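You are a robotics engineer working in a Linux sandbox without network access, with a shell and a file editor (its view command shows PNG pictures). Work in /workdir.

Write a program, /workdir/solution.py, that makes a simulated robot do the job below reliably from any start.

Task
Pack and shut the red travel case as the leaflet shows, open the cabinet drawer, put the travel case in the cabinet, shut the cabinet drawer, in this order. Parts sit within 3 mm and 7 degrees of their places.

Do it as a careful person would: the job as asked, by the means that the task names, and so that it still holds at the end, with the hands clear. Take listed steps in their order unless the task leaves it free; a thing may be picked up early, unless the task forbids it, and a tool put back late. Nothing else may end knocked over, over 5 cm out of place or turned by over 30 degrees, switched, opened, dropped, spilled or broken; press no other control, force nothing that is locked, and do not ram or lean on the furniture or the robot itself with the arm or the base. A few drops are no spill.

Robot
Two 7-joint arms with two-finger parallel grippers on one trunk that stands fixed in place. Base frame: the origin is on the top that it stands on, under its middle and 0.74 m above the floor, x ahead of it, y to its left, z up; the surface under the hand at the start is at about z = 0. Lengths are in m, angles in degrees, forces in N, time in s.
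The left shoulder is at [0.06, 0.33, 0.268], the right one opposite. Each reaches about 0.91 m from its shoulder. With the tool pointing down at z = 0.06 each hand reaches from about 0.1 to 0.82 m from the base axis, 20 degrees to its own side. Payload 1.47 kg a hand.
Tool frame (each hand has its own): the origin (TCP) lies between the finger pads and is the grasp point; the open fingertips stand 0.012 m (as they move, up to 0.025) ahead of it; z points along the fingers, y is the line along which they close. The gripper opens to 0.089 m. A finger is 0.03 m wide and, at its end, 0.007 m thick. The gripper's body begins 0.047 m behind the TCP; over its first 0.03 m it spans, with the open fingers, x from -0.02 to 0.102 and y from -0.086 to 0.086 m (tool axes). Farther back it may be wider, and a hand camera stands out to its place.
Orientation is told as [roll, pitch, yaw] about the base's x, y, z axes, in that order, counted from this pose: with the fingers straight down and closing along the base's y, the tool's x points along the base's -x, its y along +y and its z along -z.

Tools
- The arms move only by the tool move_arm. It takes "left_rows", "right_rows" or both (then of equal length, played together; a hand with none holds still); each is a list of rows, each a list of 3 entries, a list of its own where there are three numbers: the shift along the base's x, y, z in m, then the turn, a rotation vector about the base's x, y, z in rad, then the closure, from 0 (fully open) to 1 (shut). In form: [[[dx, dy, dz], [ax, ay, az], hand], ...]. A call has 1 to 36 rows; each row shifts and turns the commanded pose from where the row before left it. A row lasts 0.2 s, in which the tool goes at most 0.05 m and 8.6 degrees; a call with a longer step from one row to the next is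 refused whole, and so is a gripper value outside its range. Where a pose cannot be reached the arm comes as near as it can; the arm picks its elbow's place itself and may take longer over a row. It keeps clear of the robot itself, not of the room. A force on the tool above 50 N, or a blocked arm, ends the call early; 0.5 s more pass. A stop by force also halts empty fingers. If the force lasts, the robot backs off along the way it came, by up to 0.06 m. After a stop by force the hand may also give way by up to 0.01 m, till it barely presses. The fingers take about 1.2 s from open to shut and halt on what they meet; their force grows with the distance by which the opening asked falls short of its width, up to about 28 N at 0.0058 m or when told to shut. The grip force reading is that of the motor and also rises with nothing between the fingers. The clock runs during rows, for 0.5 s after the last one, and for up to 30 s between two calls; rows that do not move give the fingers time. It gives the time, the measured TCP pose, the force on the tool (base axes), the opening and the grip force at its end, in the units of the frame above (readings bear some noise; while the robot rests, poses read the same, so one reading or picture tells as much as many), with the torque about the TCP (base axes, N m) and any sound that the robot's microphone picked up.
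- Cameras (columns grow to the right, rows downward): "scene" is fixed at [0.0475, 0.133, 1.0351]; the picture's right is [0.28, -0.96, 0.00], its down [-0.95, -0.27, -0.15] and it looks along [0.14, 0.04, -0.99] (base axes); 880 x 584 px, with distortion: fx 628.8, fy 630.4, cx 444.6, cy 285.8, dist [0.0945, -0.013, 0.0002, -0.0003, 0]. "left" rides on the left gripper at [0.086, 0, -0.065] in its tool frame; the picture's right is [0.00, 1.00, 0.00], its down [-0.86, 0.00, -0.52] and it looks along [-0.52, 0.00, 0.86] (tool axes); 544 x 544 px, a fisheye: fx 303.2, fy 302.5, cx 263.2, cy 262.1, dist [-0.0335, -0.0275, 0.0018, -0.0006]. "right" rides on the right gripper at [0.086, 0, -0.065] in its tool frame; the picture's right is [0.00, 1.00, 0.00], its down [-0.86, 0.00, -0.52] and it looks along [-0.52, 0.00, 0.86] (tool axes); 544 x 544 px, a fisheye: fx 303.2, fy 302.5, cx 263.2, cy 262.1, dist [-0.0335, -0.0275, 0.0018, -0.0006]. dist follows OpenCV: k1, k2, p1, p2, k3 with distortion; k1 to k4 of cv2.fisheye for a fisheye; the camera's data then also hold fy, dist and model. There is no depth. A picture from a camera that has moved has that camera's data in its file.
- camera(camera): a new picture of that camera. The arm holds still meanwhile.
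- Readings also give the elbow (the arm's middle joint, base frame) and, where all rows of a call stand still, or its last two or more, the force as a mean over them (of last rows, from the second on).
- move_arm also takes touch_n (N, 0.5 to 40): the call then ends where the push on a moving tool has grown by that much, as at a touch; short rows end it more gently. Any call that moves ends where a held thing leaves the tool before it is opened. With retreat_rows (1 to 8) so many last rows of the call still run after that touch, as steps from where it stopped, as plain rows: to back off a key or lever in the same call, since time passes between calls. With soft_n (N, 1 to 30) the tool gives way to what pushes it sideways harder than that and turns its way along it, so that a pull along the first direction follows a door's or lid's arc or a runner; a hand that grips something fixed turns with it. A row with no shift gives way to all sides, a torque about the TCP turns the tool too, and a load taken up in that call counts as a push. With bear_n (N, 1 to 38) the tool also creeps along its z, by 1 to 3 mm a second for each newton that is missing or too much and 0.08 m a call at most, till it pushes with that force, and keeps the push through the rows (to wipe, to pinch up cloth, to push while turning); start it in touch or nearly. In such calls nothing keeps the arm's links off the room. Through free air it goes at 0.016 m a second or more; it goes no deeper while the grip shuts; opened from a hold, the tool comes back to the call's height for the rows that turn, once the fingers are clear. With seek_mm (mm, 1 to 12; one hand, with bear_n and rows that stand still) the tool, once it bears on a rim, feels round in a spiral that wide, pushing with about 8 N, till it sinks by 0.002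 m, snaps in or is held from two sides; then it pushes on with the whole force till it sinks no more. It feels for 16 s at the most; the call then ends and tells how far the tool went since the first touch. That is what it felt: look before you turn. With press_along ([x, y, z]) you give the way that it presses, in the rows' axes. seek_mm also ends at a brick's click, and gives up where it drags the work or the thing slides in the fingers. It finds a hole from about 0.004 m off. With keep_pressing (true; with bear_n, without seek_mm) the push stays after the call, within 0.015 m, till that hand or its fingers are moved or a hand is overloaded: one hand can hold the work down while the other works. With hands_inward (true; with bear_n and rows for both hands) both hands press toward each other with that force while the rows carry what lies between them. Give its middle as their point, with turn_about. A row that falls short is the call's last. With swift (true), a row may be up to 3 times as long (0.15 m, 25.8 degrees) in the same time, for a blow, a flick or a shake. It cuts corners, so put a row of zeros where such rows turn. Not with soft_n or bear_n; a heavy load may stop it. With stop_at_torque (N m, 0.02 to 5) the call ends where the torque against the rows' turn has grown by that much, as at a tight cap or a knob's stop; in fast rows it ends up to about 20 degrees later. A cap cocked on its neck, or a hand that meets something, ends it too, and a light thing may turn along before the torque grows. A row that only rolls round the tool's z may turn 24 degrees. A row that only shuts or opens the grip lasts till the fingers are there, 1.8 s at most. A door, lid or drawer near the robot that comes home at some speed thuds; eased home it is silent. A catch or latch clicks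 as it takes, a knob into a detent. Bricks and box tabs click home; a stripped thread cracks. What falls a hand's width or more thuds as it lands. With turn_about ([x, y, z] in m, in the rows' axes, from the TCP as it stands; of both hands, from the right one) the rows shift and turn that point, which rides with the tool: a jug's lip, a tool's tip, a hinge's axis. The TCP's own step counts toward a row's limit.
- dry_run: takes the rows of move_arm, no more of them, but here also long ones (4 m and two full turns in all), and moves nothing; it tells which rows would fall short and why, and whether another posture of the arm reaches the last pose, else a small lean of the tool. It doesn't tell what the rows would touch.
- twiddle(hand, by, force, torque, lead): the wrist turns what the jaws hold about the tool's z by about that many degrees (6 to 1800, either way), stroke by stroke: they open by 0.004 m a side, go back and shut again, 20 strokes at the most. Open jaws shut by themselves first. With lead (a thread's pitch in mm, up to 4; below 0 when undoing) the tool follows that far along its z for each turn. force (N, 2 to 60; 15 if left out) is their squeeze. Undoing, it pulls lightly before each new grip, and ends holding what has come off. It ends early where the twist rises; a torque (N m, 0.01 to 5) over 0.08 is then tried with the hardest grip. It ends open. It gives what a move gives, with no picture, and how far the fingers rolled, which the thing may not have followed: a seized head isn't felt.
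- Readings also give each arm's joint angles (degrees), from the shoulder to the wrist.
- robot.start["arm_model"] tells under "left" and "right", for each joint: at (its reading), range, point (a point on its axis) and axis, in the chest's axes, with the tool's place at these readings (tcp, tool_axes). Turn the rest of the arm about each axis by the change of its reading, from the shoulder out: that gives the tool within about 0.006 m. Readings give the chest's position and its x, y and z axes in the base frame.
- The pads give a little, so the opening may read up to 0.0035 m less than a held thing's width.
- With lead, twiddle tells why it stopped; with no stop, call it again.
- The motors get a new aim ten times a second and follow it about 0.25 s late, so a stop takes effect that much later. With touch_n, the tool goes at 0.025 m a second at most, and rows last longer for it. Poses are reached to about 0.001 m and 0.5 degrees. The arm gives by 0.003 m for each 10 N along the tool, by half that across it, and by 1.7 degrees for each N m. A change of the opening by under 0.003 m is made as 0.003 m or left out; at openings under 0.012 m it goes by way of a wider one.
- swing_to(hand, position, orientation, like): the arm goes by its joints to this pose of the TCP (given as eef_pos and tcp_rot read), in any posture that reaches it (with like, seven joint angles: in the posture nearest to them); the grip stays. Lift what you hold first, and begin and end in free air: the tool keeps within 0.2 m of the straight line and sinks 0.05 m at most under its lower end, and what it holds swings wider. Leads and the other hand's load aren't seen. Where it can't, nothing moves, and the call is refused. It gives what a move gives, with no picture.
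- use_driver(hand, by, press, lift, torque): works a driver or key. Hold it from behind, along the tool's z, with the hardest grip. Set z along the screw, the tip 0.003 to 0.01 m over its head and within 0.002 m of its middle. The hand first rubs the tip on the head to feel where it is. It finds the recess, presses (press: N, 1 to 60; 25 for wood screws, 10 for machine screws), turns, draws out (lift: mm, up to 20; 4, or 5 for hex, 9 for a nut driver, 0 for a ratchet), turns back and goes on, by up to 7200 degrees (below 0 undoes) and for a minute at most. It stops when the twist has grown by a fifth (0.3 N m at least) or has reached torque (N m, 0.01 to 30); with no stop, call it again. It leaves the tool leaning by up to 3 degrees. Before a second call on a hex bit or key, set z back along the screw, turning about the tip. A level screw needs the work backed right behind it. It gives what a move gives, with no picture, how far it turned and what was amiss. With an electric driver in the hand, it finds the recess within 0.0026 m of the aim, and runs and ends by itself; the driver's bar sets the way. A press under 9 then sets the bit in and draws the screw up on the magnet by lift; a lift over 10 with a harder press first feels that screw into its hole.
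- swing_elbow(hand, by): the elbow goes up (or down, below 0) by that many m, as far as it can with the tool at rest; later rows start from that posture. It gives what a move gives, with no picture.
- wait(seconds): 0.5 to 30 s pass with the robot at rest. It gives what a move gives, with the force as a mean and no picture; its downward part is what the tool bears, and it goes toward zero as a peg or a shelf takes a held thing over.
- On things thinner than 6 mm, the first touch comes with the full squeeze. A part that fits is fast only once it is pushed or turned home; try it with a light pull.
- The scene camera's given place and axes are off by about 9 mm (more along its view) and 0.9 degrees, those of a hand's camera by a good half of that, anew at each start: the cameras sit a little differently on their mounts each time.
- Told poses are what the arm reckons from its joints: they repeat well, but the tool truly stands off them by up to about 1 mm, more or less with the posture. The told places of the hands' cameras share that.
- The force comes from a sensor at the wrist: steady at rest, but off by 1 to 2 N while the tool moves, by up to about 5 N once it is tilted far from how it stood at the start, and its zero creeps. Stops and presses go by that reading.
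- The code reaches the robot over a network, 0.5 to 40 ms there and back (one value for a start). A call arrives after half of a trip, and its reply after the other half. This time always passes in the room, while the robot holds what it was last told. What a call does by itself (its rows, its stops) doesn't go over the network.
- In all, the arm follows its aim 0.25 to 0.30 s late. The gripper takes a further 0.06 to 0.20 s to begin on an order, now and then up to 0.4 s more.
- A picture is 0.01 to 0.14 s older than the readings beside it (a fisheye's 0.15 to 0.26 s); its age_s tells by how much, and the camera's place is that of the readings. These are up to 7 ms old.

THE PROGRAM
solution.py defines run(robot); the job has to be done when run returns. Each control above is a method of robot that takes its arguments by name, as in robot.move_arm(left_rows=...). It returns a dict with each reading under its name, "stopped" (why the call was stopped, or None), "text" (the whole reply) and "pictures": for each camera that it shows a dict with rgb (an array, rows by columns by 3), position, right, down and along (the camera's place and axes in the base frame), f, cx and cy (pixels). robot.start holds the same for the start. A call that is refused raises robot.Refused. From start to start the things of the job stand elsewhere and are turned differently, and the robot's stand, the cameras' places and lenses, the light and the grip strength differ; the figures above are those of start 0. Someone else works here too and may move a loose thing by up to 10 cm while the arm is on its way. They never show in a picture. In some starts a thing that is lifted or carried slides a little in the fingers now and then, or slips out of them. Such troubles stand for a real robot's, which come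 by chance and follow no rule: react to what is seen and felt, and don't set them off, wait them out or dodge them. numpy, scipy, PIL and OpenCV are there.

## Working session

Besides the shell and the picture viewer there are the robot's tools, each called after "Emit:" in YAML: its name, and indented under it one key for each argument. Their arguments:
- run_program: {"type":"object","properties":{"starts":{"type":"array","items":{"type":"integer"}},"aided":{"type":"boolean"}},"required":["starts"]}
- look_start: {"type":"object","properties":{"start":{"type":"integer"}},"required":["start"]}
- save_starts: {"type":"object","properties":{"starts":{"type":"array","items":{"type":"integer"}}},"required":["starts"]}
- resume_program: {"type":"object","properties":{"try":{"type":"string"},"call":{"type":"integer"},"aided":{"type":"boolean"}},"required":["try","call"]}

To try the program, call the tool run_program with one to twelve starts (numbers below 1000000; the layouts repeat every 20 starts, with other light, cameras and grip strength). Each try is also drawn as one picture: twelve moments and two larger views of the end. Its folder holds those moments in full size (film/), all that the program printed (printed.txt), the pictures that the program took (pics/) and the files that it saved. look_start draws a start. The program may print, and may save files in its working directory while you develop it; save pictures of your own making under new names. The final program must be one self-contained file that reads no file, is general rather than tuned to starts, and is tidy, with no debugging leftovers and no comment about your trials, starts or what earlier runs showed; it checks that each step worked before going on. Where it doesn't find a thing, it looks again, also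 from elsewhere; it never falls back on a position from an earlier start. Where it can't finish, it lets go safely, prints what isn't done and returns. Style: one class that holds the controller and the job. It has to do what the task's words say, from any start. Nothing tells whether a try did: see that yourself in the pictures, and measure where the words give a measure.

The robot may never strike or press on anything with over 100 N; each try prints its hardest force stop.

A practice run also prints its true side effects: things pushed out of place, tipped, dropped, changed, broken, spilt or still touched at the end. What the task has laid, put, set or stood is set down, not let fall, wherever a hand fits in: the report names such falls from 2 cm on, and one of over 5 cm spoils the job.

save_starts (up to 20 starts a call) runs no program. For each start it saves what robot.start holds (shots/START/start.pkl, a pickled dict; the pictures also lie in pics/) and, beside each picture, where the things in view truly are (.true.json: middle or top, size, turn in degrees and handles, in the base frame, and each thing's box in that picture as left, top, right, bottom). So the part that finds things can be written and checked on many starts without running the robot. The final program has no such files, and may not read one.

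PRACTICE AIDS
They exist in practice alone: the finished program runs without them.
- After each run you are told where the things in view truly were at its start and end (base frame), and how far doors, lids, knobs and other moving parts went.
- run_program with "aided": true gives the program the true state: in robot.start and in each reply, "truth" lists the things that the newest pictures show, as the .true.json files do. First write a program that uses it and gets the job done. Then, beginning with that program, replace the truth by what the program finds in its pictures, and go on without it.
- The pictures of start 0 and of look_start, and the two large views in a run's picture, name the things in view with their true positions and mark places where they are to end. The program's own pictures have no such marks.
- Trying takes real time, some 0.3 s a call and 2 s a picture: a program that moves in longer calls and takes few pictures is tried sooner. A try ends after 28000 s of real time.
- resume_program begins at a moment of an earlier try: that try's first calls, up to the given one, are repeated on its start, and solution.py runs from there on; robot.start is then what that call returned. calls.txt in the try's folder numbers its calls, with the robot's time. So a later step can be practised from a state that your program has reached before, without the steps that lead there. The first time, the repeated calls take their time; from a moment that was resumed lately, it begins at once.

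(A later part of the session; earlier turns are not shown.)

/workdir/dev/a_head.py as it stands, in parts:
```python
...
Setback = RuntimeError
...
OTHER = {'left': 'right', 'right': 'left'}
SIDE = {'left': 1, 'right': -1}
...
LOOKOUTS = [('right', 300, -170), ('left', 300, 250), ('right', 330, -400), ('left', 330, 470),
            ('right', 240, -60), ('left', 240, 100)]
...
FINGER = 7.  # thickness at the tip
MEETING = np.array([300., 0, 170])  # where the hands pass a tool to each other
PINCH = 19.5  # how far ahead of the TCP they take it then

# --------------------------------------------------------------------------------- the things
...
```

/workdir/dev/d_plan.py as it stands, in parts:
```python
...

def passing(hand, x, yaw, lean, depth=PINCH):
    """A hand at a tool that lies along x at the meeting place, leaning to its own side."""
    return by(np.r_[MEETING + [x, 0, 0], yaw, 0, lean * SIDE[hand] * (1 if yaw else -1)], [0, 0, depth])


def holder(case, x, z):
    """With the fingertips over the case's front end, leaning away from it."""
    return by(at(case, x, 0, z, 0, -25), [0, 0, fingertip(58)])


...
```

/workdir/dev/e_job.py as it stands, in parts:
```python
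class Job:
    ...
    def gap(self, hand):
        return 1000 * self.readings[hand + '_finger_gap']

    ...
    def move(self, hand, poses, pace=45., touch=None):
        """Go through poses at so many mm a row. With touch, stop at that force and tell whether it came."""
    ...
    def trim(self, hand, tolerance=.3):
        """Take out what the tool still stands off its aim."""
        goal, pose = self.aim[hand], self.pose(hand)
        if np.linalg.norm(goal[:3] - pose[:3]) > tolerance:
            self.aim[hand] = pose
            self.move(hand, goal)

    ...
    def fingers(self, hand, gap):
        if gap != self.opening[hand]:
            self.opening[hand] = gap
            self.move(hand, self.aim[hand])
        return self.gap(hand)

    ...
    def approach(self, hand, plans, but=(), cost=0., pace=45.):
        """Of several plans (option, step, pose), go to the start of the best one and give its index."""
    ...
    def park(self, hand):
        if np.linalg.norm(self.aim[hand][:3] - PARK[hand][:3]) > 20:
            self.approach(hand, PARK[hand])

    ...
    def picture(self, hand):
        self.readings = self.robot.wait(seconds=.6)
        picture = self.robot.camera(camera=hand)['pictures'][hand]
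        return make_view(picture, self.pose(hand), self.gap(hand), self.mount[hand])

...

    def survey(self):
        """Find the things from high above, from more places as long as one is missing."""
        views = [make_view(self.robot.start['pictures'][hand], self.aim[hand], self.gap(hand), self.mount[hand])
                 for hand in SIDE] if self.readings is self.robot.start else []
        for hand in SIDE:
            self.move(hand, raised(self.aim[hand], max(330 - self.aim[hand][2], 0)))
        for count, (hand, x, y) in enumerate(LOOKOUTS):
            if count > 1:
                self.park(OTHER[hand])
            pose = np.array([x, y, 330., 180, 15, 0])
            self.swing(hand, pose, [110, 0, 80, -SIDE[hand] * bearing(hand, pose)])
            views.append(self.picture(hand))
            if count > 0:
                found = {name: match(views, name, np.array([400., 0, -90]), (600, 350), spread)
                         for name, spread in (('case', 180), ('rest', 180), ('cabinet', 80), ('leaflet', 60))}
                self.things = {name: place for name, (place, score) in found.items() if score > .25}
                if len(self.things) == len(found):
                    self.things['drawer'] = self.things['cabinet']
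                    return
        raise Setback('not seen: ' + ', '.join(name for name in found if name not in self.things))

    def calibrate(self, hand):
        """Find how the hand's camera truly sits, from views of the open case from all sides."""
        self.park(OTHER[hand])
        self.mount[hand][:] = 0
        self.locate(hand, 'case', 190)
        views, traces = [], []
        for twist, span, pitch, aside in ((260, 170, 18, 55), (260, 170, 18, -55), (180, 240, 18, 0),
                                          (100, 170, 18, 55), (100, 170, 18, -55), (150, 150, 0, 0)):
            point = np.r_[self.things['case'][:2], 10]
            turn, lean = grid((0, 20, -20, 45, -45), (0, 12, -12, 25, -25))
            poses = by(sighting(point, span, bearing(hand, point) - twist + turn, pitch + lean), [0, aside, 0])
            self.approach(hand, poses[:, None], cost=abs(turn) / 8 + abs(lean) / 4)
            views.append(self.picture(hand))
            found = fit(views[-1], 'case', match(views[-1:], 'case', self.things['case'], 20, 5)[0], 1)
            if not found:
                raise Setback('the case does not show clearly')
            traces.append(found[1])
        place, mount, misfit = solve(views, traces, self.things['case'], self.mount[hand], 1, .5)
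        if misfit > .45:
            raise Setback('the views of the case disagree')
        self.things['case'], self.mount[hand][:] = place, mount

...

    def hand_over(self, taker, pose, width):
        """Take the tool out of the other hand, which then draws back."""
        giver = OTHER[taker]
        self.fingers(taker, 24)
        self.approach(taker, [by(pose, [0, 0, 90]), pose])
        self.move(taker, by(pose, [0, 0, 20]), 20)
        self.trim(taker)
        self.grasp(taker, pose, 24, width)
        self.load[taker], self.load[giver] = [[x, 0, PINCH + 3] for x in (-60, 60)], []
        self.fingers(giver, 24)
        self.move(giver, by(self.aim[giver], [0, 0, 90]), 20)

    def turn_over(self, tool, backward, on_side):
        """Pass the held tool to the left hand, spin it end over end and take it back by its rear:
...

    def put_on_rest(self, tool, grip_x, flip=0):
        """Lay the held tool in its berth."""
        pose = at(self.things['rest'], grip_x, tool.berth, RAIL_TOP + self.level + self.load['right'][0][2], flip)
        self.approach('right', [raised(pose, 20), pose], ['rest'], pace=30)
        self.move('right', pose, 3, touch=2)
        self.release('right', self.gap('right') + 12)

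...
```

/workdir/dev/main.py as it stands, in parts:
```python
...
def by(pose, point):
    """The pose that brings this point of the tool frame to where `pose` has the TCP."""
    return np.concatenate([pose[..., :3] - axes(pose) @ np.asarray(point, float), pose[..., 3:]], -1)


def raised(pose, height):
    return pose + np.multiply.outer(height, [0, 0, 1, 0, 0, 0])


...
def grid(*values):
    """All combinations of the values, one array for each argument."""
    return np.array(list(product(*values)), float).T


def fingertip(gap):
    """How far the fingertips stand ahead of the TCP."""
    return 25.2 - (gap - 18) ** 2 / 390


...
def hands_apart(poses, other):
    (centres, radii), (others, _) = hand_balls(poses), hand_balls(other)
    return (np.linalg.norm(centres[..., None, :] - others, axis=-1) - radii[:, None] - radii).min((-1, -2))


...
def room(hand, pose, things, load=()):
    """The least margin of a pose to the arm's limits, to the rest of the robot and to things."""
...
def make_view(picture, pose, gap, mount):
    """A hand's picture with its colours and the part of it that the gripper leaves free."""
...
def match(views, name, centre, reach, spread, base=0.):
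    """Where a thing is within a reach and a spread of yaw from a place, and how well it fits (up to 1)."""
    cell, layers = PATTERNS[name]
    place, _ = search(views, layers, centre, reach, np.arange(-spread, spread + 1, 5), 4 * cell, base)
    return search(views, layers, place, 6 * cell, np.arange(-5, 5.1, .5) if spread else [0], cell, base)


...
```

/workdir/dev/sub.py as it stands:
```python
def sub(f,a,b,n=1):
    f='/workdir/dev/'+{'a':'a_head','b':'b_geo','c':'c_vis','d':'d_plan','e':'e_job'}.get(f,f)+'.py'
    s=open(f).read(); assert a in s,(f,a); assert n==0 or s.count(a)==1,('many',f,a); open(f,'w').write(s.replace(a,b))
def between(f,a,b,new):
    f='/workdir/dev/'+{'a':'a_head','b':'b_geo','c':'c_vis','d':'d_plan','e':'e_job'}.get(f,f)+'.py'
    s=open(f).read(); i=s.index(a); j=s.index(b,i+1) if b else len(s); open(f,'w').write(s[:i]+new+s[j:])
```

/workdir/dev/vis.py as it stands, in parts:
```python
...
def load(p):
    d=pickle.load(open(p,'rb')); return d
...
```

```bash
cd /workdir; cat dev/shim.py dev/extra.py dev/stray.py dev/fk.py dev/t1.py dev/t7.py dev/t9.py dev/sh.py dev/mk.sh dev/rs.py dev/x_drop.py dev/lg.sh
```

```text
import pickle, time as _time, traceback
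np.set_printoptions(precision=1, suppress=True, linewidth=200)
_match, _solve, _fit = match, solve, fit
def match(views, name, centre, reach, spread, base=0.):
    r = _match(views, name, centre, reach, spread, base)
    print('    match', name, r[0], 'd', np.r_[local(np.asarray(centre), r[0]), r[0][2] - centre[2]], '%.2f' % r[1])
    if 'n' in views[-1]:
        with open('marks.txt', 'a') as f: f.write(repr((views[-1]['n'], name, r[0].tolist(), float(base), float(r[1]), views[-1]['mount'].tolist())) + '\n')
    return r
def solve(views, *a):
    r = _solve(views, *a)
    if len(views) > 1: print('    solve', r[0], r[1].round(2).tolist(), '%.2f' % r[2])
    return r
def fit(view, name, place, freedom=0):
    r = _fit(view, name, place, freedom)
    print('    fit', name, r and (r[0], len(r[1][0])))
    return r
class Counting:
    def __init__(s, r): s.r = r; s.n = 0; s.start = s.last = r.start; s.Refused = r.Refused
    def __getattr__(s, k):
        def f(**a):
            s.n += 1
            try: r = getattr(s.r, k)(**a)
            except s.Refused as e: print('    REFUSED', k, str(e)[:200]); raise
            if k == 'dry_run' and 'short' in r['text']: print('    DRY', r['text'].replace('\n', ' ')[:700])
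            if k == 'swing_to': print('    swing', a['hand'], np.int32(s.last[a['hand'] + '_joint angles']), np.int32(r[a['hand'] + '_joint angles']), r['stopped'] or '')
            if 'left_joint angles' in r: s.last = r
            return r
        return f
RESUME = None
class Dbg(Job):
    n = first = 0
    def truth(self, reply):
        t = reply.get('truth')
        if t:
            moved = []
            for x in (t['things'] if isinstance(t, dict) else t):
                o = self.T.get(x['name']); self.T[x['name']] = x
                if o and 'centre' in x and 'elastic' not in x['name'] and 'lid' not in x['name']:
                    d = 1000 * (np.array(x['centre']) - o['centre']); a = wrap(x.get('yaw', 0) - o.get('yaw', 0))
                    if np.linalg.norm(d) > 3 or abs(a) > 3: moved.append('%s %s %d' % (x['name'].split()[-1][:4] + x['name'][0], np.int32(d.round()), a))
            if moved: print('    MOVED', '; '.join(moved))
    def picture(self, hand):
        self.readings = self.robot.wait(seconds=.6)
        reply = self.robot.camera(camera=hand); self.truth(reply)
        p = reply['pictures'][hand]; Dbg.n += 1
        v = make_view(p, self.pose(hand), self.gap(hand), self.mount[hand]); v['n'] = Dbg.n
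        pickle.dump(({k: x for k, x in p.items() if k != 'rgb'}, cv2.imencode('.jpg', p['rgb'], [1, 97, cv2.IMWRITE_JPEG_SAMPLING_FACTOR, cv2.IMWRITE_JPEG_SAMPLING_FACTOR_444])[1], self.pose(hand), self.gap(hand), self.mount[hand], dict(self.things), dict(self.T)), open('v%03d.pkl' % Dbg.n, 'wb'))
        print('  pic', Dbg.n, hand, self.pose(hand), 'j', np.int32(self.readings[hand + '_joint angles']), 't=%.0f' % self.readings['time'])
        return v
    def move(self, hand, poses, pace=45., touch=None):
        r = super().move(hand, poses, pace, touch)
        snd = [l for l in self.readings['text'].split('\n') if 'sound' in l or 'thud' in l or 'click' in l]
        if touch or snd or False:
            c = self.things.get('case', self.things.get('shut case')); p = self.pose(hand)
            print('    touch', hand, r, p, 'off', p[:3] - np.atleast_2d(poses)[-1][:3], 'F', np.array(self.readings[hand + '_ft_force']), 'gap %.1f' % self.gap(hand), snd or '', str(self.readings['stopped'])[:60] if r and VERB else '')
        return r
    def lie_of(self, view, tool):
        T = {k: v for k, v in self.T.items()}
        t = [v for k, v in T.items() if k.endswith(tool.name)]; c = T.get('travel case')
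        if t and c:
            g = lambda v: np.r_[1000 * np.array(v['centre'][:2]), v['yaw']]
            try: h = shifted(g(c), 0, 29.3); print('    true lie', np.r_[local(h, g(t[0])), wrap(g(t[0])[2] - h[2])])
            except Exception as e: print('    ', t, e)
        return super().lie_of(view, tool)
    def reaches(self, hand, poses):
        r = super().reaches(hand, poses)
        if not r: print('    dry run fails', hand, poses[0], poses[-1])
        return r
    def fingers(self, hand, gap):
        was = self.opening[hand]; r = super().fingers(hand, gap)
        if gap == 0 and was != 0: print('    closed', hand, self.pose(hand), 'gap %.1f' % r, 'grip', self.readings[hand + '_grasp_force'], 'F', np.array(self.readings[hand + '_ft_force']))
        return r
    def run(self):
        self.T = {}; self.robot = Counting(self.robot)
        if RESUME:
            self.robot.n, self.first, state = RESUME; self.__dict__.update(pickle.loads(state))
            if getattr(self, 'home', None) is not None: self.homes['rest'] = self.home
        for name in SHOW:
            def wrapped(*a, _f=getattr(self, name), _n=name):
                r = _f(*a); print('  ' + _n, getattr(a[-1], 'name', '') if a else '', r); return r
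            setattr(self, name, wrapped)
        super().run()
    def steps(self):
        def wrap_step(index, name, step):
            def f():
                state = {k: v for k, v in self.__dict__.items() if k not in ['robot', 'readings', 'T', 'first'] + SHOW}
                with open('states.txt', 'a') as o: o.write(repr((self.robot.n, index, pickle.dumps(state))) + '\n')
                print('==', index, name, 'call', self.robot.n, 't=%.0f' % self.readings['time'], 'real %.0f' % (_time.time() - T0)); step()
                if name.startswith('feel'): print('  level', self.level)
            return name, f
        return [wrap_step(i, *s) for i, s in enumerate(super().steps())][self.first:STOP]
SHOW = ['drag', 'plan_table', 'tip_in_hand', 'lie_of', 'sight_case', 'make_room_for_lid', 'press_lid', 'stroke']
def run(robot):
    global T0; T0 = _time.time()
    import sys, io
    log = open('log.txt', 'w'); out = sys.stdout
    class Tee:
        line = ''
        def write(s, t):
            log.write(t); log.flush(); s.line += t
            if s.line.endswith('\n'):
                if not s.line.startswith((' ', '==')): out.write(s.line)
                s.line = ''
        def flush(s): pass
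    sys.stdout = Tee()
    try: Dbg(robot).run()
    finally: sys.stdout = out
def tr(self, tool):
    for k, v in self.T.items():
        if k.endswith(tool.name): print('   TRUE', tool.name, np.array(local(self.things['rest'], 1000 * np.array(v['centre']))), wrap(v['yaw'] - self.things['rest'][2]), v.get('tilt'), v.get('foot_top_z')); return v
def take(self, tool):
    berth = shifted(self.things['rest'], 0, tool.berth); gx, gz = tool.grip; gap = tool.width + 14
    self.approach('right', at(berth, gx, 0, 90)); self.fingers('right', gap); self.picture('right'); v = tr(self, tool)
    if not hasattr(self, 'off'): self.off = berth[:2] - 1000 * np.array(v['centre'][:2])
    place = np.r_[1000 * np.array(v['centre'][:2]) + self.off, v['yaw']]
    pose = at(place, 28, 0, RAIL_TOP + fingertip(gap)); self.move('right', raised(pose, 12), 15); rail = self.touch_down('right', pose)
    pose = at(place, gx, 0, rail + gz)
    self.move('right', [raised(self.aim['right'], 1), at(place, gx, 0, rail + max(gz, 1)), pose], 8)
    self.fingers('right', 0)
    self.load['right'] = [[x, 0, self.pose('right')[2] - rail + fingertip(gap)] for x in (gx + tool.length / 2, gx - tool.length / 2)]
    self.move('right', raised(pose, 20), 6)
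_grasp = Job.grasp
def grasp(self, hand, pose, gap, width):
    self.fingers(hand, gap); self.move(hand, pose, 5, touch=3); self.fingers(hand, 0)
Dbg.grasp = grasp
def pack(self, tool):
    self.park('left')
    for side in SEQ[TOOLS.index(tool)]:
        take(self, tool); self.turn_over(tool, False, side); self.put_on_rest(tool, tool.grip[0])
    self.approach('right', at(self.things['rest'], tool.grip[0], tool.berth, 90)); self.fingers('right', tool.width + 14); self.picture('right'); tr(self, tool)
Dbg.pack = pack
SEQ = [[0, 1, 1]] * 6
def hidden(view, place, x0, x1, y0, y1, low, high):
    """The pixels that a box covers."""
    corners, mask = rectangle(x0, x1, y0, y1), 0 * view['seen']
    x, y = np.linspace(corners, np.roll(corners, -1, 0), 12).T.transpose(0, 1, 2).reshape(2, -1)
    for z in np.linspace(low, high, 4):
        cv2.fillPoly(mask, [np.int32(project(view, at(place, x, y, z)[:, :3]).round())], 1)
    return mask


def relief(case, rest):
    """What a dropped tool can come to lie on, as boxes (place, x0, x1, y0, y1, low, high)."""
    return ([(case, -70, 70, -57, 0, 0, BASE_FLOOR), (case, -70, 70, 0, 57, 0, LID_FLOOR), (rest, -40, 40, -100, 100, 0, 6)]
            + [(rest, x - 3, x + 3, -100, 100, 0, RAIL_TOP) for x in (-17.5, 17.5)]
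            + [(case, x - 2, x + 2, -56, 56, 0, RIM) for x in (-68.5, 68.5)]
            + [(case, -69, 69, y - half, y + half, 0, RIM) for y, half in ((-55.5, 2), (0, 3), (55.5, 2))])


def ground(points, boxes):
    """The height of what lies under points."""
    heights = []
    for place, x0, x1, y0, y1, _, high in boxes:
        x, y = local(place, points)
        heights.append(high * ((x0 < x) & (x < x1) & (y0 < y) & (y < y1)))
    return np.max(heights, 0)


def settled(places, length, boxes):
    """The height of the middle and the rise per mm of rods that lie on boxes."""
    x = np.linspace(2, length / 2, 11)
    before, behind = (ground(at(places[:, None], side * x), boxes) for side in (-1, 1))
    rise = (behind[:, None] - before[..., None]) / (x + x[:, None])
    middle = (before[..., None] + rise * x[:, None]).reshape(len(places), -1)
    return middle.max(1), rise.reshape(middle.shape)[np.arange(len(places)), middle.argmax(1)]


def oddities(view, case, rest, known):
    """A view in which 'light' is whatever belongs neither to the table, the case or the rest, nor
    to the known boxes. On the bare table, steel shows only by its edges."""
    board, inner = (hidden(view, rest, -x, x, -60 - x, 60 + x, 0, 6) for x in (43, 37))
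    shell = hidden(view, case, -72, 72, -60, 60, 0, RIM)
    lining = sum(hidden(view, case, -65, 65, 5.5 * side, 52 * side, RIM, RIM) for side in (1, -1))
    free = view['seen'] * (1 - np.max([hidden(view, *box) for box in known], 0))
    table = free * (1 - board) * (1 - shell)
    image = np.log(view['rgb'] + 8.)
    detail = abs(cv2.GaussianBlur(image, (0, 0), 1.2) - cv2.GaussianBlur(image, (0, 0), 2.5)).max(2)
    grain = np.median(detail[table > 0])
    edges = np.float32(cv2.erode(table, np.ones((5, 5))) * ramp(detail, 2 * grain + .002, 3 * grain + .01))
    disc = partial(cv2.getStructuringElement, cv2.MORPH_ELLIPSE)
    filled = cv2.erode(cv2.dilate(edges, disc((15, 15))), disc((21, 21)))
    light = table * filled + inner * np.maximum(view['brass'], view['light'] * (1 - view['brown'])) + lining * (1 - view['red'])
    return {**view, 'seen': free * np.minimum(table + inner + lining, 1), 'light': light}


def find_stray(views, tool, centre, reach, boxes, things):
    """The best fit of a tool to what the views show as odd, as (x, y, yaw, z, rise), and its score."""
    across, heights = np.arange(-reach - 45, reach + 46), np.arange(2, 33, 2)
    points = np.stack(np.meshgrid(centre[0] + across, centre[1] + across, heights, indexing='ij'), -1)
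    evidence = 0
    for view in views:
        odd, seen = top_view([view], 'light', points.reshape(len(across), -1, 3))
        evidence += (odd - .3 * seen).reshape(points.shape[:3]) / len(views)
    evidence[clearance(points[..., 0, :], things) < 30] = -1
    x = np.linspace(-.47, .47, 16) * tool.length
    half, ends = np.interp(x, *np.array(tool.profile).T), tool.length / 2 + np.array([4, 8])
    inside = np.r_[x, x], np.r_[half, -half] / 2
    outside = np.r_[x, x, ends, ends, -ends, -ends], np.r_[half + 3, -half - 3, np.zeros(8)]

    def evidence_at(lies, x, y):
        samples = at(lies[:, None], x / np.hypot(1, lies[:, 4:]), y, lies[:, 3:4] + x * lies[:, 4:] + tool.height / 2)
        return map_coordinates(evidence, ((samples[..., :3] - points[0, 0, 0]) / [1, 1, 2]).T, order=1, mode='nearest')

    chance = np.random.default_rng(0)
    odds = np.maximum(evidence.ravel(), 1e-3) ** 2
    places = np.c_[chance.choice(points.reshape(-1, 3), 20000, p=odds / odds.sum())[:, :2], chance.uniform(-180, 180, 20000)]
    for spread in np.geomspace(4, .4, 7):
        lies = np.c_[places, *settled(places, tool.length, boxes)]
        scores = evidence_at(lies, *inside).mean(0) - evidence_at(lies, *outside).clip(0).mean(0)
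        best = places[np.argsort(-scores)[:100]]
        places = np.vstack([best, best.repeat(30, 0) + chance.normal(0, spread, (3000, 3))])
    return lies[scores.argmax()], scores.max()
exec(open('/workdir/dev/t1.py').read())
P=np.array([[0,0,0],[0,0,0],[0,0,0],[52.5,0,293],[-25,0,635.6],[-25,0,635.6],[-101,0,732.5]]); A=np.array([[0,0,1],[0,1,0],[0,0,1],[0,1,0],[0,0,1],[0,1,0],[0,0,1]],float)
def fk(q,hand='right'):
    q=np.array(q,float)*([1]*7 if hand=='right' else [-1,1,-1,1,-1,1,-1]); R=np.eye(3); t=np.zeros(3); pts=[]
    for p,a,x in zip(P,A,q):
        pts.append(R@p+t+SHOULDER[hand]); r=Rotation.from_rotvec(np.radians(x)*a).as_matrix(); t=t+R@(p-r@p); R=R@r
    return R@[-101,0,882.3]+t+SHOULDER[hand],R@np.diag([-1,-1,1]),pts
def ik(p,R,like,hand='right',w=1e-3):
    def f(q):
        a,b,_=fk(q,hand); return np.r_[a-p,200*Rotation.from_matrix(b@R.T).as_rotvec(),w*(q-like)]
    return least_squares(f,like).x
if __name__=='__main__':
  for q in ([108,5,-52,138,32,44,-119],[117,-13,-72,147,8,38,-102],[11,9,55,147,0,10,-27],[172,-24,-123,125,-3,42,-92],[-38,-10,115,146,16,12,5],[174,30,-142,171,59,31,-80],[99,21,-37,127,21,37,132],[32,12,41,136,-13,35,13]):
    q=np.array(q,float); p,R,pts=fk(q); az=bearing('right',pts[4]); like=np.r_[az,0,0,q[3:]]
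    g=ik(p,R,like); d=np.array([fk(q+s*(g-q))[0]-p for s in np.linspace(0,1,21)])
    print(q,p.round(),'->',g.round(),'wander',abs(d[:,:2]).max().round(),d[:,2].min().round(),d[:,2].max().round(),'elbow',pts[3].round(),fk(g)[2][3].round())
import sys,time; sys.path.insert(0,'dev')
exec(''.join(open('dev/%s.py'%n).read() for n in ('a_head','b_geo','c_vis','d_plan','e_job')))
from vis import load,mont
from lay import truth
np.set_printoptions(precision=2,suppress=True,linewidth=200)
def TT(i):
    T={k:np.r_[v[:2]*1000,v[2]] for k,v in truth(i).items() if k!='knob'}
    return {{'cab':'cabinet','leaf':'leaflet'}.get(k,k):v for k,v in T.items()}
def V(f,mount=np.zeros(6),h='right'):
    d=load('runs/%s.pkl'%f); s=d['state']
    return make_view(d['pic'],np.r_[1000*np.array(s[h+'_eef_pos']),s[h+'_tcp_rot'][::-1]],1000*s[h+'_finger_gap'],np.array(mount,float))
def draw(v,name,place,base=0,im=None,S=1):
    if im is None: im=cv2.resize(v['rgb']*(.6+.4*v['seen'][...,None]),None,fx=S,fy=S,interpolation=cv2.INTER_CUBIC).clip(0,255).astype(np.uint8)
    for c,z,polys,w,rim in PATTERNS[name][1]:
        for p in polys:
            q=np.vstack([np.linspace(a,b,6) for a,b in zip(p,np.roll(p,-1,0))])
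            cv2.polylines(im,[np.int32(16*((project(v,at(place,q[:,0],q[:,1],base+z)[:,:3])+.5)*S-.5))],True,(0,255,0),1,cv2.LINE_AA,4)
    return im
exec(open('/workdir/dev/sh.py').read().split("if __name__")[0]); exec(open('dev/stray.py').read())
cases=[(52,i,[3*i+2,3*i+3]) for i in range(6)]+[(53,i,[6*i+4,6*i+5,6*i+6]) for i in range(4)]+[(54,i,[6*i+4,6*i+5,6*i+6]) for i in range(6)]
ims=[]
for run,i,ns in cases:
    vs=[LV(RUN(run),n) for n in ns]; T=vs[-1]['T']; th=vs[-1]['things']; tool=TOOLS[i]
    g=lambda t:[v for k,v in T.items() if k.endswith(t.name)][0]
    P=lambda v:np.r_[1000*np.array(v['centre'][:2]),v['yaw']]
    known=[(th['case'],-28,-15.5,-54,54,5,11)]; oth=[]
    for t in TOOLS:
        if t is not tool:
            try: v=g(t); oth.append((P(v),-t.length/2-3,t.length/2+3,-t.width/2-3,t.width/2+3,*(1000*np.array(v['foot_top_z']))))
            except IndexError: pass
    t0=time.time(); os_=[oddities(v,th['case'],th['rest'],known+oth) for v in vs]
    tv=g(tool); c=P(tv)+[25,-20,0]; bx=relief(th['case'],th['rest'])+known; tg={k:v for k,v in th.items() if k in('leaflet','cabinet')}
    lie,s=find_stray(os_,tool,c,90,bx,tg)
    me=(P(tv),-tool.length/2-6,tool.length/2+6,-tool.width/2-6,tool.width/2+6,*(1000*np.array(tv['foot_top_z'])))
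    _,s0=find_stray([oddities(v,th['case'],th['rest'],known+oth+[me]) for v in vs],tool,c,90,bx,tg)
    print(run,tool.name,'score %.2f (without %.2f)'%(s,s0),'err',np.r_[local(P(tv),lie),wrap(lie[2]-tv['yaw']),lie[3]+tool.height/2-1000*tv['centre'][2]].round(1),'slope %.0f'%np.degrees(lie[4]),'tilt',tv['tilt'],'%.1fs'%(time.time()-t0))
    o=os_[0]; im=np.uint8(np.dstack([o['light']*o['seen']*255,o['light']*o['seen']*255,(1-o['seen'])*120])*.6+.4*o['rgb'])
    e=at(lie,np.array([-.5,.5])*tool.length,0,lie[3]+2+np.array([-.5,.5])*tool.length*lie[4])[:,:3]
    a,b=np.int32(project(o,e)); cv2.line(im,tuple(a),tuple(b),(255,0,0)); ims.append(cv2.resize(im[:400],None,fx=.8,fy=.8,interpolation=cv2.INTER_AREA))
mont(ims,4,'v/a.png')
exec(open('/workdir/dev/sh.py').read().split("if __name__")[0])
for run in sys.argv[1:]:
    k=int(run.split('_')[1]); st=pickle.load(open('shots/%d/start.pkl'%k,'rb'))
    P=lambda h:np.r_[1000*np.array(st[h+'_eef_pos']),st[h+'_tcp_rot'][::-1]]
    vs=[make_view(st['pictures'][h],P(h),88.8,np.zeros(6)) for h in SIDE]+[LV(RUN(run),n) for n in (1,2)]
    for name,spread in (('case',180),('rest',180),('cabinet',80),('leaflet',60)):
        print(run,name,*['%s %.2f |'%(np.int32(p),s) for p,s in (match(v,name,np.array([400.,0,-90]),(600,350),spread) for v in [vs,vs[2:],vs[:1],vs[1:2],vs[2:3],vs[3:]])])
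    mont([v['rgb'] for v in vs[:2]]+[np.dstack([np.uint8(255*v['brown']*v['seen']),np.uint8(255*v['brown']*v['seen']),np.uint8(100*(1-v['seen']))]) for v in vs[:2]],4,'v/a.png')
# sh.py RUNDIR n n n ... [S=scale] [C=cols] [crop=x0,y0,x1,y1]: pictures of a run with their matches -> v/a.png
exec(open('/workdir/dev/t1.py').read())
import pickle,glob,os
def LV(run,n):
    p,jpg,pose,gap,mount,things,T=pickle.load(open('%s/v%03d.pkl'%(run,n),'rb')); p['rgb']=cv2.imdecode(jpg,1)
    v=make_view(p,pose,gap,mount); v['things']=things; v['T']=T; v['pose']=pose; v['gap']=gap; return v
def RUN(a): a=str(a).split('_'); return glob.glob('/workdir/runs/%03d_start%s'%(int(a[0]),a[1] if len(a)>1 else '*'))[0]
if __name__=='__main__':
    run=RUN(sys.argv[1]); o=dict(a.split('=') for a in sys.argv[2:] if '=' in a); S=float(o.get('S',.8))
    marks=[eval(l) for l in open(run+'/marks.txt')] if os.path.exists(run+'/marks.txt') and 'raw' not in o else []
    ns=[int(a) for a in sys.argv[2:] if '=' not in a]; ims=[]
    for n in ns:
        v=LV(run,n); im=cv2.resize(v['rgb'],None,fx=S,fy=S,interpolation=cv2.INTER_CUBIC)
        for m in marks:
            if m[0]==n: draw(v,m[1],np.array(m[2]),m[3],im,S)
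        if 'crop' in o: x0,y0,x1,y1=[int(S*int(k)) for k in o['crop'].split(',')]; im=im[y0:y1,x0:x1]
        ims.append(im)
    mont(ims,int(o.get('C',min(4,len(ims)))),'/workdir/v/a.png',labels=ns)
#!/bin/sh
# mk.sh final | mk.sh [STOP] [extra.py]
cd /workdir; cat dev/a_head.py dev/b_geo.py dev/c_vis.py dev/d_plan.py dev/e_job.py > dev/main.py
if [ "$1" = final ]; then cp dev/main.py solution.py; else (cat dev/main.py dev/shim.py; echo "STOP = ${1:-99}; VERB = True"; [ -n "$2" ] && cat $2) > solution.py; fi
python -c "import ast;ast.parse(open('solution.py').read())"
# rs.py RUN STEP [STOP] [nth]: build solution.py to resume RUN at the start of STEP; prints try name and call
import sys,glob,os
a=sys.argv[1].split('_'); run=glob.glob('/workdir/runs/%03d_start%s'%(int(a[0]),a[1] if len(a)>1 else '*'))[0]
st=[eval(l) for l in open(run+'/states.txt')]; st=[s for s in st if s[1]==int(sys.argv[2])][int(sys.argv[4]) if len(sys.argv)>4 else 0]
open('/tmp/res.py','w').write('RESUME = %r\n'%(st,)+(open('/workdir/dev/extra.py').read() if os.path.exists('/workdir/dev/extra.py') else ''))
os.system('/workdir/dev/mk.sh %s /tmp/res.py'%(sys.argv[3] if len(sys.argv)>3 else 99)); print(os.path.basename(run),st[0])
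def tr(self, tool):
    for k, v in self.T.items():
        if k.endswith(tool.name): print('   TRUE', tool.name, v['centre'], v['yaw'], v.get('tilt'), v.get('foot_top_z'))
def drop(self, tool, share, roll=0, pitch=0, goal=None):
    self.park('left'); self.pick(tool)
    goal = at(self.things['case'], 68, -28.8, 64) if goal is None else at(self.things['case'], *goal)
    a = self.aim['right'].copy(); goal[3] = a[3] + wrap(goal[3] - a[3]); goal[4:] = pitch, roll
    rows = self.rows('right', [goal], 35, 8.3); k = int(share * len(rows))
    rows = [[r[0], r[1], 1.0 if i < k else .7] for i, r in enumerate(rows + [[[0, 0, 0], [0, 0, 0], 0]] * 3)]
    self.readings = self.robot.move_arm(right_rows=rows); self.aim['right'] = self.pose('right'); self.load['right'] = []; self.opening['right'] = 27
    return a + min(share + .2, 1) * (goal - a)
#!/bin/sh
# lg.sh RUN[_START] [pattern] [width]: compact log
case $1 in *_*) d=/workdir/runs/$(printf %03d ${1%_*})_start${1#*_};; *) d=$(ls -d /workdir/runs/$(printf %03d $1)_*);; esac
grep -E "${2:-.}" $d/log.txt | sed -e 's/stopped in row.*//' -e 's/  */ /g' -e 's/\[ /[/g' -e 's/ \]/]/g' -e 's/touch //' -e 's/ right/ R/; s/ left/ L/; s/False/-/; s/True/HIT/' | cut -c1-${3:-130}
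```

View /workdir/start0/pics/000_scene.png

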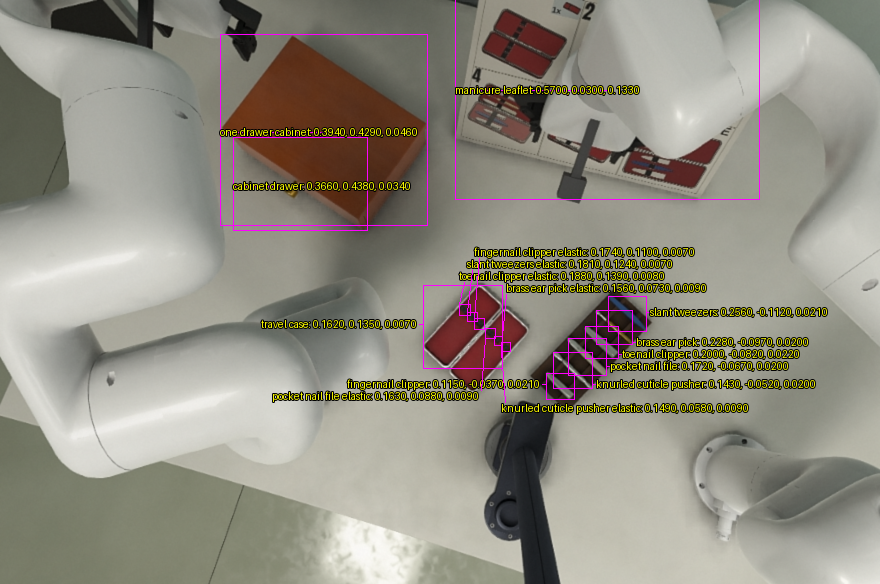

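```bash
cd /workdir; ls runs | tail -20; ls runs/060*; cat dev/lay.py; cat dev/t6.py
```

```text
047_start7
047_start8
047_start9
049_start7
050_start7
051_start7
052_start8
053_start3
054_start2
055_start14
055_start15
055_start16
055_start17
055_start18
055_start19
056_start16
057_start16
058_start3
059_start3
060_start2
calls.txt
film
film.png
log.txt
pics
printed.txt
solution.py
states.txt
v001.pkl
v002.pkl
import json,pickle,numpy as np
def truth(i):
    T={}
    for c in ['scene','left','right']:
        for t in json.load(open(f'/workdir/shots/{i}/pics/000_{c}.true.json'))['things']: T[t['name']]=t
    R=lambda a: np.array([[np.cos(np.radians(a)),-np.sin(np.radians(a))],[np.sin(np.radians(a)),np.cos(np.radians(a))]])
    o={}
    c=T['travel case']; o['case']=np.r_[c['centre'][:2]+R(c['yaw'])@[0,.0293],c['yaw']]
    c=T['pocket nail file']; o['rest']=np.r_[c['centre'][:2]+R(c['yaw'])@[0,.016],c['yaw']]
    d=T['cabinet drawer']; ax=np.array(d['axis'][:2]); ax/=np.linalg.norm(ax)
    if 'one drawer cabinet' in T: c=T['one drawer cabinet']; o['cab']=np.r_[c['centre'][:2],c['yaw']]
    else: o['cab']=np.r_[np.array(d['handles'][0][:2])-ax*.111,np.degrees(np.arctan2(ax[1],ax[0]))%360-270]
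    o['knob']=np.array(d['handles'][0])
    if 'manicure leaflet' in T: c=T['manicure leaflet']; o['leaf']=np.r_[c['centre'][:2],c['yaw']]
    return o
if __name__=='__main__':
    import cv2,sys
    sys.path.insert(0,'dev'); from vis import mont
    ims=[]
    for i in range(20):
        o=truth(i); im=np.full((270,350,3),255,np.uint8); S=330
        px=lambda P: np.int32(np.c_[180-np.atleast_2d(P)[:,1]*S,250-np.atleast_2d(P)[:,0]*S])
        def box(p,x0,x1,y0,y1,col,f=True):
            a=np.radians(p[2]); R=np.array([[np.cos(a),-np.sin(a)],[np.sin(a),np.cos(a)]])
            q=px(np.array([[x0,y0],[x1,y0],[x1,y1],[x0,y1]])@R.T+p[:2])
            cv2.fillPoly(im,[q],col) if f else cv2.polylines(im,[q],True,col)
        for v in np.arange(-.5,.8,.1): cv2.line(im,tuple(px([v,-1])[0]),tuple(px([v,1])[0]),(225,225,225)); cv2.line(im,tuple(px([-1,v])[0]),tuple(px([1,v])[0]),(225,225,225))
        box(o['case'],-.07,.07,-.057,.057,(200,0,0)); box(o['case'],-.027,-.017,-.057,.057,(0,0,0))
        box(o['rest'],-.04,.04,-.1,.1,(90,50,30)); box(o['cab'],-.129,.129,-.0935,.0935,(220,120,30)); box(o['cab'],-.12,.12,-.0935-.135,0,(220,120,30),False)
        if 'leaf' in o: box(o['leaf'],-.21,.21,-.0965,.0965,(160,160,160))
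        for c,r in (([0,0],.05),([.06,.33],.065),([.06,-.33],.065)): cv2.circle(im,tuple(px(c)[0]),int(r*S),(0,0,0))
        cv2.putText(im,str(i),(3,20),0,.7,(0,0,0),2); cv2.rectangle(im,(0,0),(349,269),(0,0,0)); ims.append(im)
    mont(ims,5,'v/a.png')
exec(open('dev/t1.py').read())
for i in (range(20) if len(sys.argv)<2 else map(int,sys.argv[1:])):
    T=TT(i); T['drawer']=T['cabinet']; j=Job.__new__(Job); j.things=T
    t=time.time(); case,rest=j.plan_table(); T['case'],T['rest']=case,rest; cab=T['cabinet']
    o=j.obstacles('case'); lim=min(135,drawer_limit(cab))
    s='%2d case %s rest %s pack %d lid L%d R%d lim %d'%(i,np.int32(case).tolist(),np.int32(rest).tolist(),packing_room(case,o),lid_room('left',case,o),lid_room('right',case,o),lim)
    o=j.obstacles('case','drawer')
    for out,goal in ((0,lim),(lim,0)):
        s+=' |'
        for _ in range(3):
            st=drawer_strokes(cab,out,goal,o)
            if not st: s+=' STUCK'; break
            h,p,g,w,out=st[0]; s+=' %s%s%d(%d,%d)'%(h[0],'k' if w>20 else 'p',out,p[0,4],p[0,5])
            if abs(out-goal)<1: break
    b=berth_in_drawer(cab,lim); o=j.obstacles('case','drawer','cabinet')
    print(s,'| put',[int(body_room(h,b,23.5,o)) for h in SIDE],'%.0fs'%(time.time()-t))
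```

```bash
cd /workdir; for r in 058_start3 059_start3; do echo "#### $r"; awk '/^RESUME = \(/{f=1;next} f' runs/$r/solution.py | cut -c1-220; grep -E "TRUE|^[a-z]" runs/$r/log.txt | cut -c1-150; done; echo; dev/lg.sh 60 "TRUE|^[a-z]|pic|closed|MOVED|swing" 150
```

```text
#### 058_start3
def pack(self, tool):
    self.park('left'); self.pick(tool); back = self.aim['right'].copy()
    m = np.array([300., -20, 180])
    R = lambda r: by(at(m, tool.grip[0], 0, 130, 0, 0, -r), [0, 0, 23])
    self.approach('right', R(0)); self.move('right', R(85))
    L = sighting(np.r_[m[:2] + [5, 0], 130], 125, 0, 5)
    self.fingers('left', 0); self.move('left', raised(self.aim['left'], 60)); self.move('left', [[300, 300, 290, -60, 0, 0], raised(L, 100)]); self.move('left', L, 20); self.picture('left')
    self.move('left', [raised(L, 100), [300, 300, 290, -60, 0, 0]], 30)
    self.move('right', R(0))
    self.approach('right', back); self.move('right', raised(back, -20), 4, touch=2); self.release('right', tool.width + 10)
Dbg.pack = pack
pack the cuticle pusher: the left arm stopped: out of reach
pack the cuticle pusher: the left arm finds no way there
pack the cuticle pusher: the left arm finds no way there
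pack the cuticle pusher: the left arm finds no way there
#### 059_start3
def pack(self, tool):
    self.park('left'); self.pick(tool); back = self.aim['right'].copy()
    m = np.array([300., -20, 180])
    R = lambda r: by(at(m, tool.grip[0], 0, 130, 0, 0, -r), [0, 0, 23])
    self.approach('right', R(0)); self.move('right', R(85))
    L = sighting(np.r_[m[:2] + [5, 0], 130], 125, 0, 5)
    self.fingers('left', 0)
    up = np.array([357., 130, 260, 0, 5, 0]); self.approach('left', up); self.untwist('left')
    self.move('left', [raised(L, 80), L], 25); self.picture('left')
    self.move('left', [raised(L, 80), up], 30)
    self.move('right', R(0))
    self.approach('right', back); self.move('right', raised(back, -20), 4, touch=2); self.release('right', tool.width + 10)
Dbg.pack = pack
pack the toenail clipper: the right arm stopped: stopped in row 18 (right hand): the held thing left the tool; the commanded pose is now the measured 
pack the toenail clipper: the toenail clipper is not to be seen
pack the toenail clipper: the toenail clipper is not to be seen
pack the toenail clipper: the toenail clipper is not to be seen

 pic 1 R [325.2 -270.6 89.9 -60.5 -0.3 0.2] j [41 -29 -33 166 -24 41 -89] t=199
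 TRUE cuticle pusher [-1.6 -47.5] 0.5 0 [0.018, 0.022]
 closed R [325.7 -270.6 43. -60. -0.1 0.] gap 5.9 grip 26.9 F [1. 1.2 3.]
 closed L [300.1 19.2 169.7 -180. 0.2 89.8] gap 5.3 grip 26.5 F [-0.4 0.5 1.9]
 closed R [267.5 -3.7 188.6 179.8 -0.1 -12.] gap 6.4 grip 26.9 F [0.2 1.6 0.8]
 swing L [70 -75 -93 172 24 30 -29] [33 -11 -40 166 80 85 -66] 
 swing R [53 -39 -45 163 -34 51 -81] [25 -30 -15 165 -10 44 -99] 
 MOVED drawc [9 -5 0] 0
 pic 2 R [325.6 -270.9 90.2 -60.6 -0.2 0.4] j [25 -26 -15 167 -11 39 -98] t=279
 TRUE cuticle pusher [-2.1 -48.4] -0.5 180 [0.018, 0.022]
 closed R [324.6 -270.3 42.9 -61.1 0. -0.1] gap 5.9 grip 26.5 F [0.7 0.3 2.6]
 closed L [300. 19.3 169.8 -179.8 -0.3 89.9] gap 5.3 grip 26.0 F [0.1 0.7 0.2]
pack the cuticle pusher: the L arm stopped: out of reach
pack the cuticle pusher: the L arm finds no way there
pack the cuticle pusher: the L arm finds no way there
pack the cuticle pusher: the L arm finds no way there
Not done: pack the cuticle pusher, pack the ear pick
```

```bash
cd /workdir; ls runs/060*/film runs/060*/pics runs/059*/pics; python dev/sh.py 59 2 4 6 8 S=1 C=2 raw=1
```

```text
runs/059_start3/pics:
134_left.json
134_left.png
142_right.json
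142_right.png
165_left.json
165_left.png
183_right.json
183_right.png
201_left.json
201_left.png
218_right.json
218_right.png
236_left.json
236_left.png
252_right.json
252_right.png
270_left.json
270_left.png
290_right.json
290_right.png
310_right.json
310_right.png
314_right.json
314_right.png
318_right.json
318_right.png
322_right.json
322_right.png
327_right.json
327_right.png
331_right.json
331_right.png
335_right.json
335_right.png
340_right.json
340_right.png
344_right.json
344_right.png
348_right.json
348_right.png
352_right.json
352_right.png
357_right.json
357_right.png
361_right.json
361_right.png
365_right.json
365_right.png
369_right.json
369_right.png
373_right.json
373_right.png
377_right.json
377_right.png
381_right.json
381_right.png

runs/060_start2/film:
00_181s.png
01_195s.png
02_206s.png
03_219s.png
04_234s.png
05_247s.png
06_247s.png
07_261s.png
08_275s.png
09_293s.png
10_310s.png
11_315s.png

runs/060_start2/pics:
160_left.json
160_left.png
171_right.json
171_right.png
221_right.json
221_right.png
```

View /workdir/v/a.png

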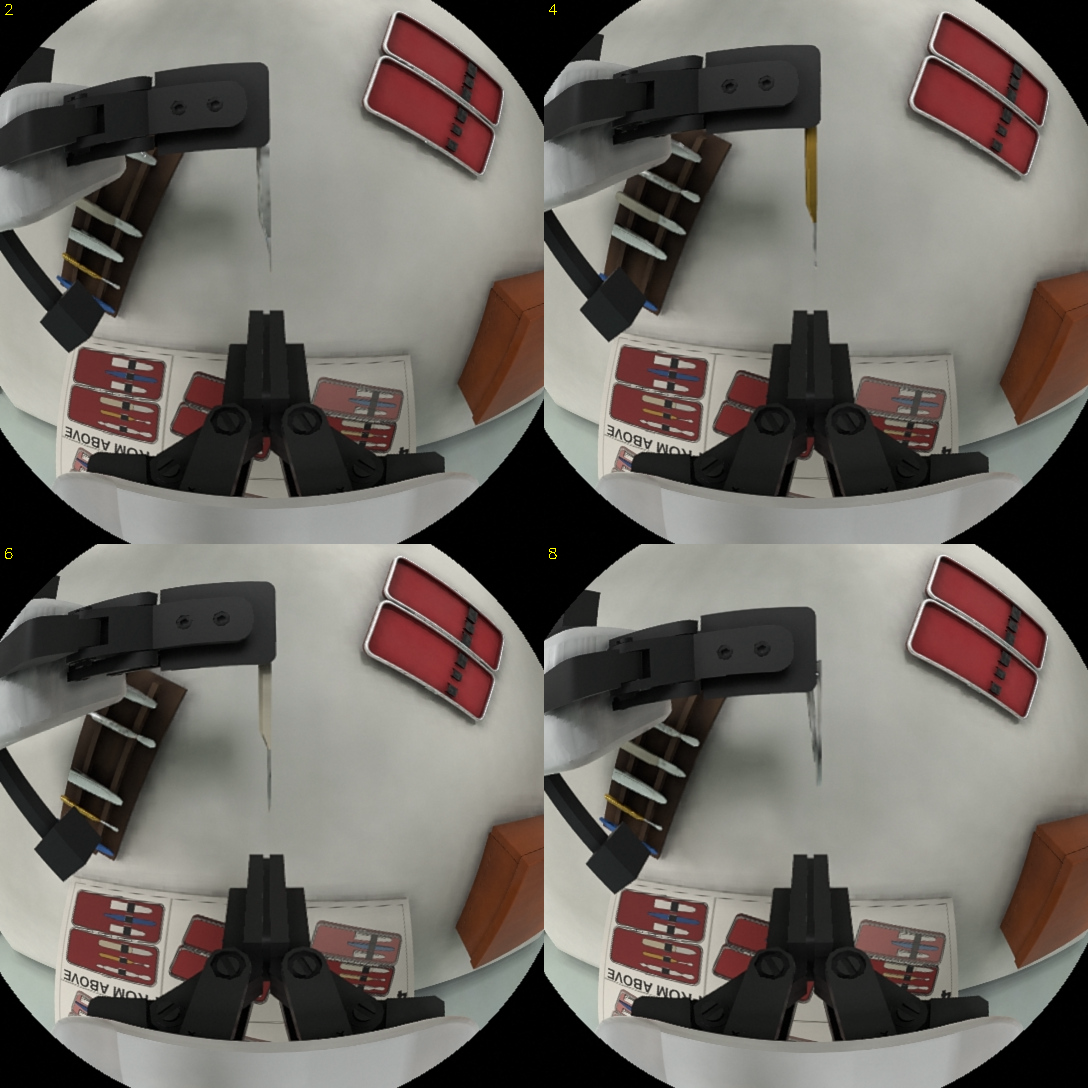

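```bash
cd /workdir; cat dev/sub.py; cat > /tmp/ed.py <<'EOF'
exec(open('dev/sub.py').read())
sub('a', """MEETING = np.array([300., 0, 170])  # where the hands pass a tool to each other
PINCH = 19.5  # how far ahead of the TCP they take it then
""", """PINCH = 20.5  # how far ahead of the TCP a tool is taken over from the other hand
""")
between('d', 'def passing(', 'def holder(', '''def spindle(hold, point):
    """For the other hand to take a held tool end on at a point of the holding hand's frame: a pose
    in front of the tool, the grip, and the grip after a quarter turn about the tool's length."""
    end_on = by(hold, np.negative(point)) - [0, 0, 0, 0, 90, 0]
    turn = Rotation.from_euler('ZYX', end_on[3:], degrees=True) * Rotation.from_euler('z', 90, degrees=True)
    poses = end_on, end_on, np.r_[end_on[:3], turn.as_euler('ZYX', degrees=True)]
    return np.array([by(pose, [0, 0, fingertip(0) + way]) for pose, way in zip(poses, (70, 0, 0))])


''')
between('e', '    def hand_over(', '    def put_on_rest(', '''    def turn_over(self, tool, quarters):
        """Turn the held tool about its length: the left hand takes it end on and spins it between
        the right hand's open fingers, a quarter turn at a time."""
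        upright = tool.height if self.gap('right') > (tool.width + tool.height) / 2 else tool.width
        point = max(tool.grip[0] - 6, 21), 0, self.load['right'][0][2] - upright / 2
        holds = grid((240, 280, 320), (-140, -80, -20, 40), [120], (-60, -90, -120), [45], [0]).T
        takes = np.array([spindle(hold, point) for hold in holds])
        margins = np.minimum(room('left', takes, self.things).min(1), 40)
        index = self.approach('right', holds[:, None], cost=-margins / 2, pace=30)
        before, take, spun = takes[index]
        self.fingers('left', 24)
        self.approach('left', takes[index])
        self.move('left', take, 10)
        self.trim('left')
        for _ in range(quarters):
            self.take_over('left')
            self.move('left', spun)
            self.move('right', by(holds[index], [0, 0, PINCH - point[2]]))
            self.take_over('right')
            self.move('left', take)
        self.move('left', before, 15)
        self.load['right'] = [[x, 0, PINCH + (tool.width + tool.height - self.gap('right')) / 2] for x, _, _ in self.load['right']]
        self.park('left')

    def take_over(self, hand):
        if self.fingers(hand, 0) < 1.5:
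            raise Setback(f'the {hand} hand missed the tool')
        self.fingers(OTHER[hand], 24)

''')
between('e', '    def survey(', '    def calibrate(', '''    def survey(self, names=('case', 'rest', 'cabinet', 'leaflet')):
        """Find things from high above, from more places as long as one of them is in doubt."""
        views = [make_view(self.robot.start['pictures'][hand], self.aim[hand], self.gap(hand), self.mount[hand])
                 for hand in SIDE] if self.readings is self.robot.start else []
        for hand in SIDE:
            self.move(hand, raised(self.aim[hand], max(330 - self.aim[hand][2], 0)))
        found = {name: (None, .25) for name in names}
        for count, (hand, x, y) in enumerate(LOOKOUTS):
            if count > 1 or hands_apart(np.array([x, y, 330., 180, 15, 0]), self.aim[OTHER[hand]]) < 40:
                self.park(OTHER[hand])
            self.swing_up(hand, x, y)
            views.append(self.picture(hand))
            for name, some in product(names, (views, views[-1:])):
                sighted = match(some, name, np.array([400., 0, -90]), (600, 350), SPREADS.get(name, 180))
                found[name] = max(found[name], sighted, key=lambda entry: entry[1])
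            self.things.update({name: place for name, (place, _) in found.items() if place is not None})
            if count > 0 and min(score for _, score in found.values()) > .42:
                break
        missing = [name for name, (place, _) in found.items() if place is None]
        if missing:
            raise Setback('not to be seen: ' + ', '.join(missing))
        self.things.setdefault('drawer', self.things['cabinet'])

''')
EOF
python /tmp/ed.py; for r in 055_start14 055_start19 047_start8; do grep -m3 -E "swing|pic" runs/$r/log.txt; done; python - <<'EOF'
import pickle,numpy as np
for k in range(20):
    s=pickle.load(open('/workdir/shots/%d/start.pkl'%k,'rb')); print(k,np.int32(1000*np.array(s['left_eef_pos'])),np.int32(1000*np.array(s['right_eef_pos'])),end=' | ')
EOF
```

```text
def sub(f,a,b,n=1):
    f='/workdir/dev/'+{'a':'a_head','b':'b_geo','c':'c_vis','d':'d_plan','e':'e_job'}.get(f,f)+'.py'
    s=open(f).read(); assert a in s,(f,a); assert n==0 or s.count(a)==1,('many',f,a); open(f,'w').write(s.replace(a,b))
def between(f,a,b,new):
    f='/workdir/dev/'+{'a':'a_head','b':'b_geo','c':'c_vis','d':'d_plan','e':'e_job'}.get(f,f)+'.py'
    s=open(f).read(); i=s.index(a); j=s.index(b,i+1) if b else len(s); open(f,'w').write(s[:i]+new+s[j:])
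    swing right [  79  -31  -45  119  -22   84 -139] [ 38 -48   2 142  -8  74  41] 
  pic 1 right [ 299.5 -170.   329.9 -179.8   15.2    0. ] j [ 38 -48   2 142  -8  74  41] t=8
    swing left [  38  -18  -14  118   -4   79 -154] [ 22 -58   0 147  -4  77  23] 
    swing right [  89  -45  -52  118  -34   92 -134] [ 39 -48   1 142  -9  74  42] 
  pic 1 right [ 299.9 -169.8  330.  -179.9   14.9    0. ] j [ 39 -48   1 142  -9  74  41] t=8
    swing left [   0   23   35   73  -13   86 -145] [ 21 -58   1 147  -4  77  23] 
    swing right [  37  -12    0  112    0   80 -141] [ 38 -48   2 142  -8  74  41] 
  pic 1 right [ 300.  -170.3  330.3 -179.9   15.     0.1] j [ 38 -48   2 142  -8  74  41] t=7
    swing left [  75  -41  -42  124  -26   89 -138] [ 21 -58   1 147  -4  77  22] 
0 [375 519 329] [386  64 308] | 1 [435 157 276] [ 357 -159  334] | 2 [364 285 338] [383 -80 355] | 3 [376 270 344] [380 -91 287] | 4 [405 400 289] [387  51 299] | 5 [354 166 337] [ 372 -121  340] | 6 [378 102 312] [ 438 -229  334] | 7 [409 215 303] [ 425 -181  245] | 8 [390 248 320] [384 -72 337] | 9 [447 119 244] [ 371 -275  304] | 10 [460 203 250] [ 342 -190  342] | 11 [380  94 320] [ 338 -195  338] | 12 [446 122 275] [ 401 -230  300] | 13 [421 190 241] [ 362 -148  312] | 14 [422 188 258] [ 415 -203  283] | 15 [364 140 329] [ 411 -212  270] | 16 [360 152 319] [ 475 -265  246] | 17 [390  32 330] [ 451 -358  268] | 18 [440 142 241] [ 435 -156  284] | 19 [574  74 260] [ 424 -256  275] | 
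```

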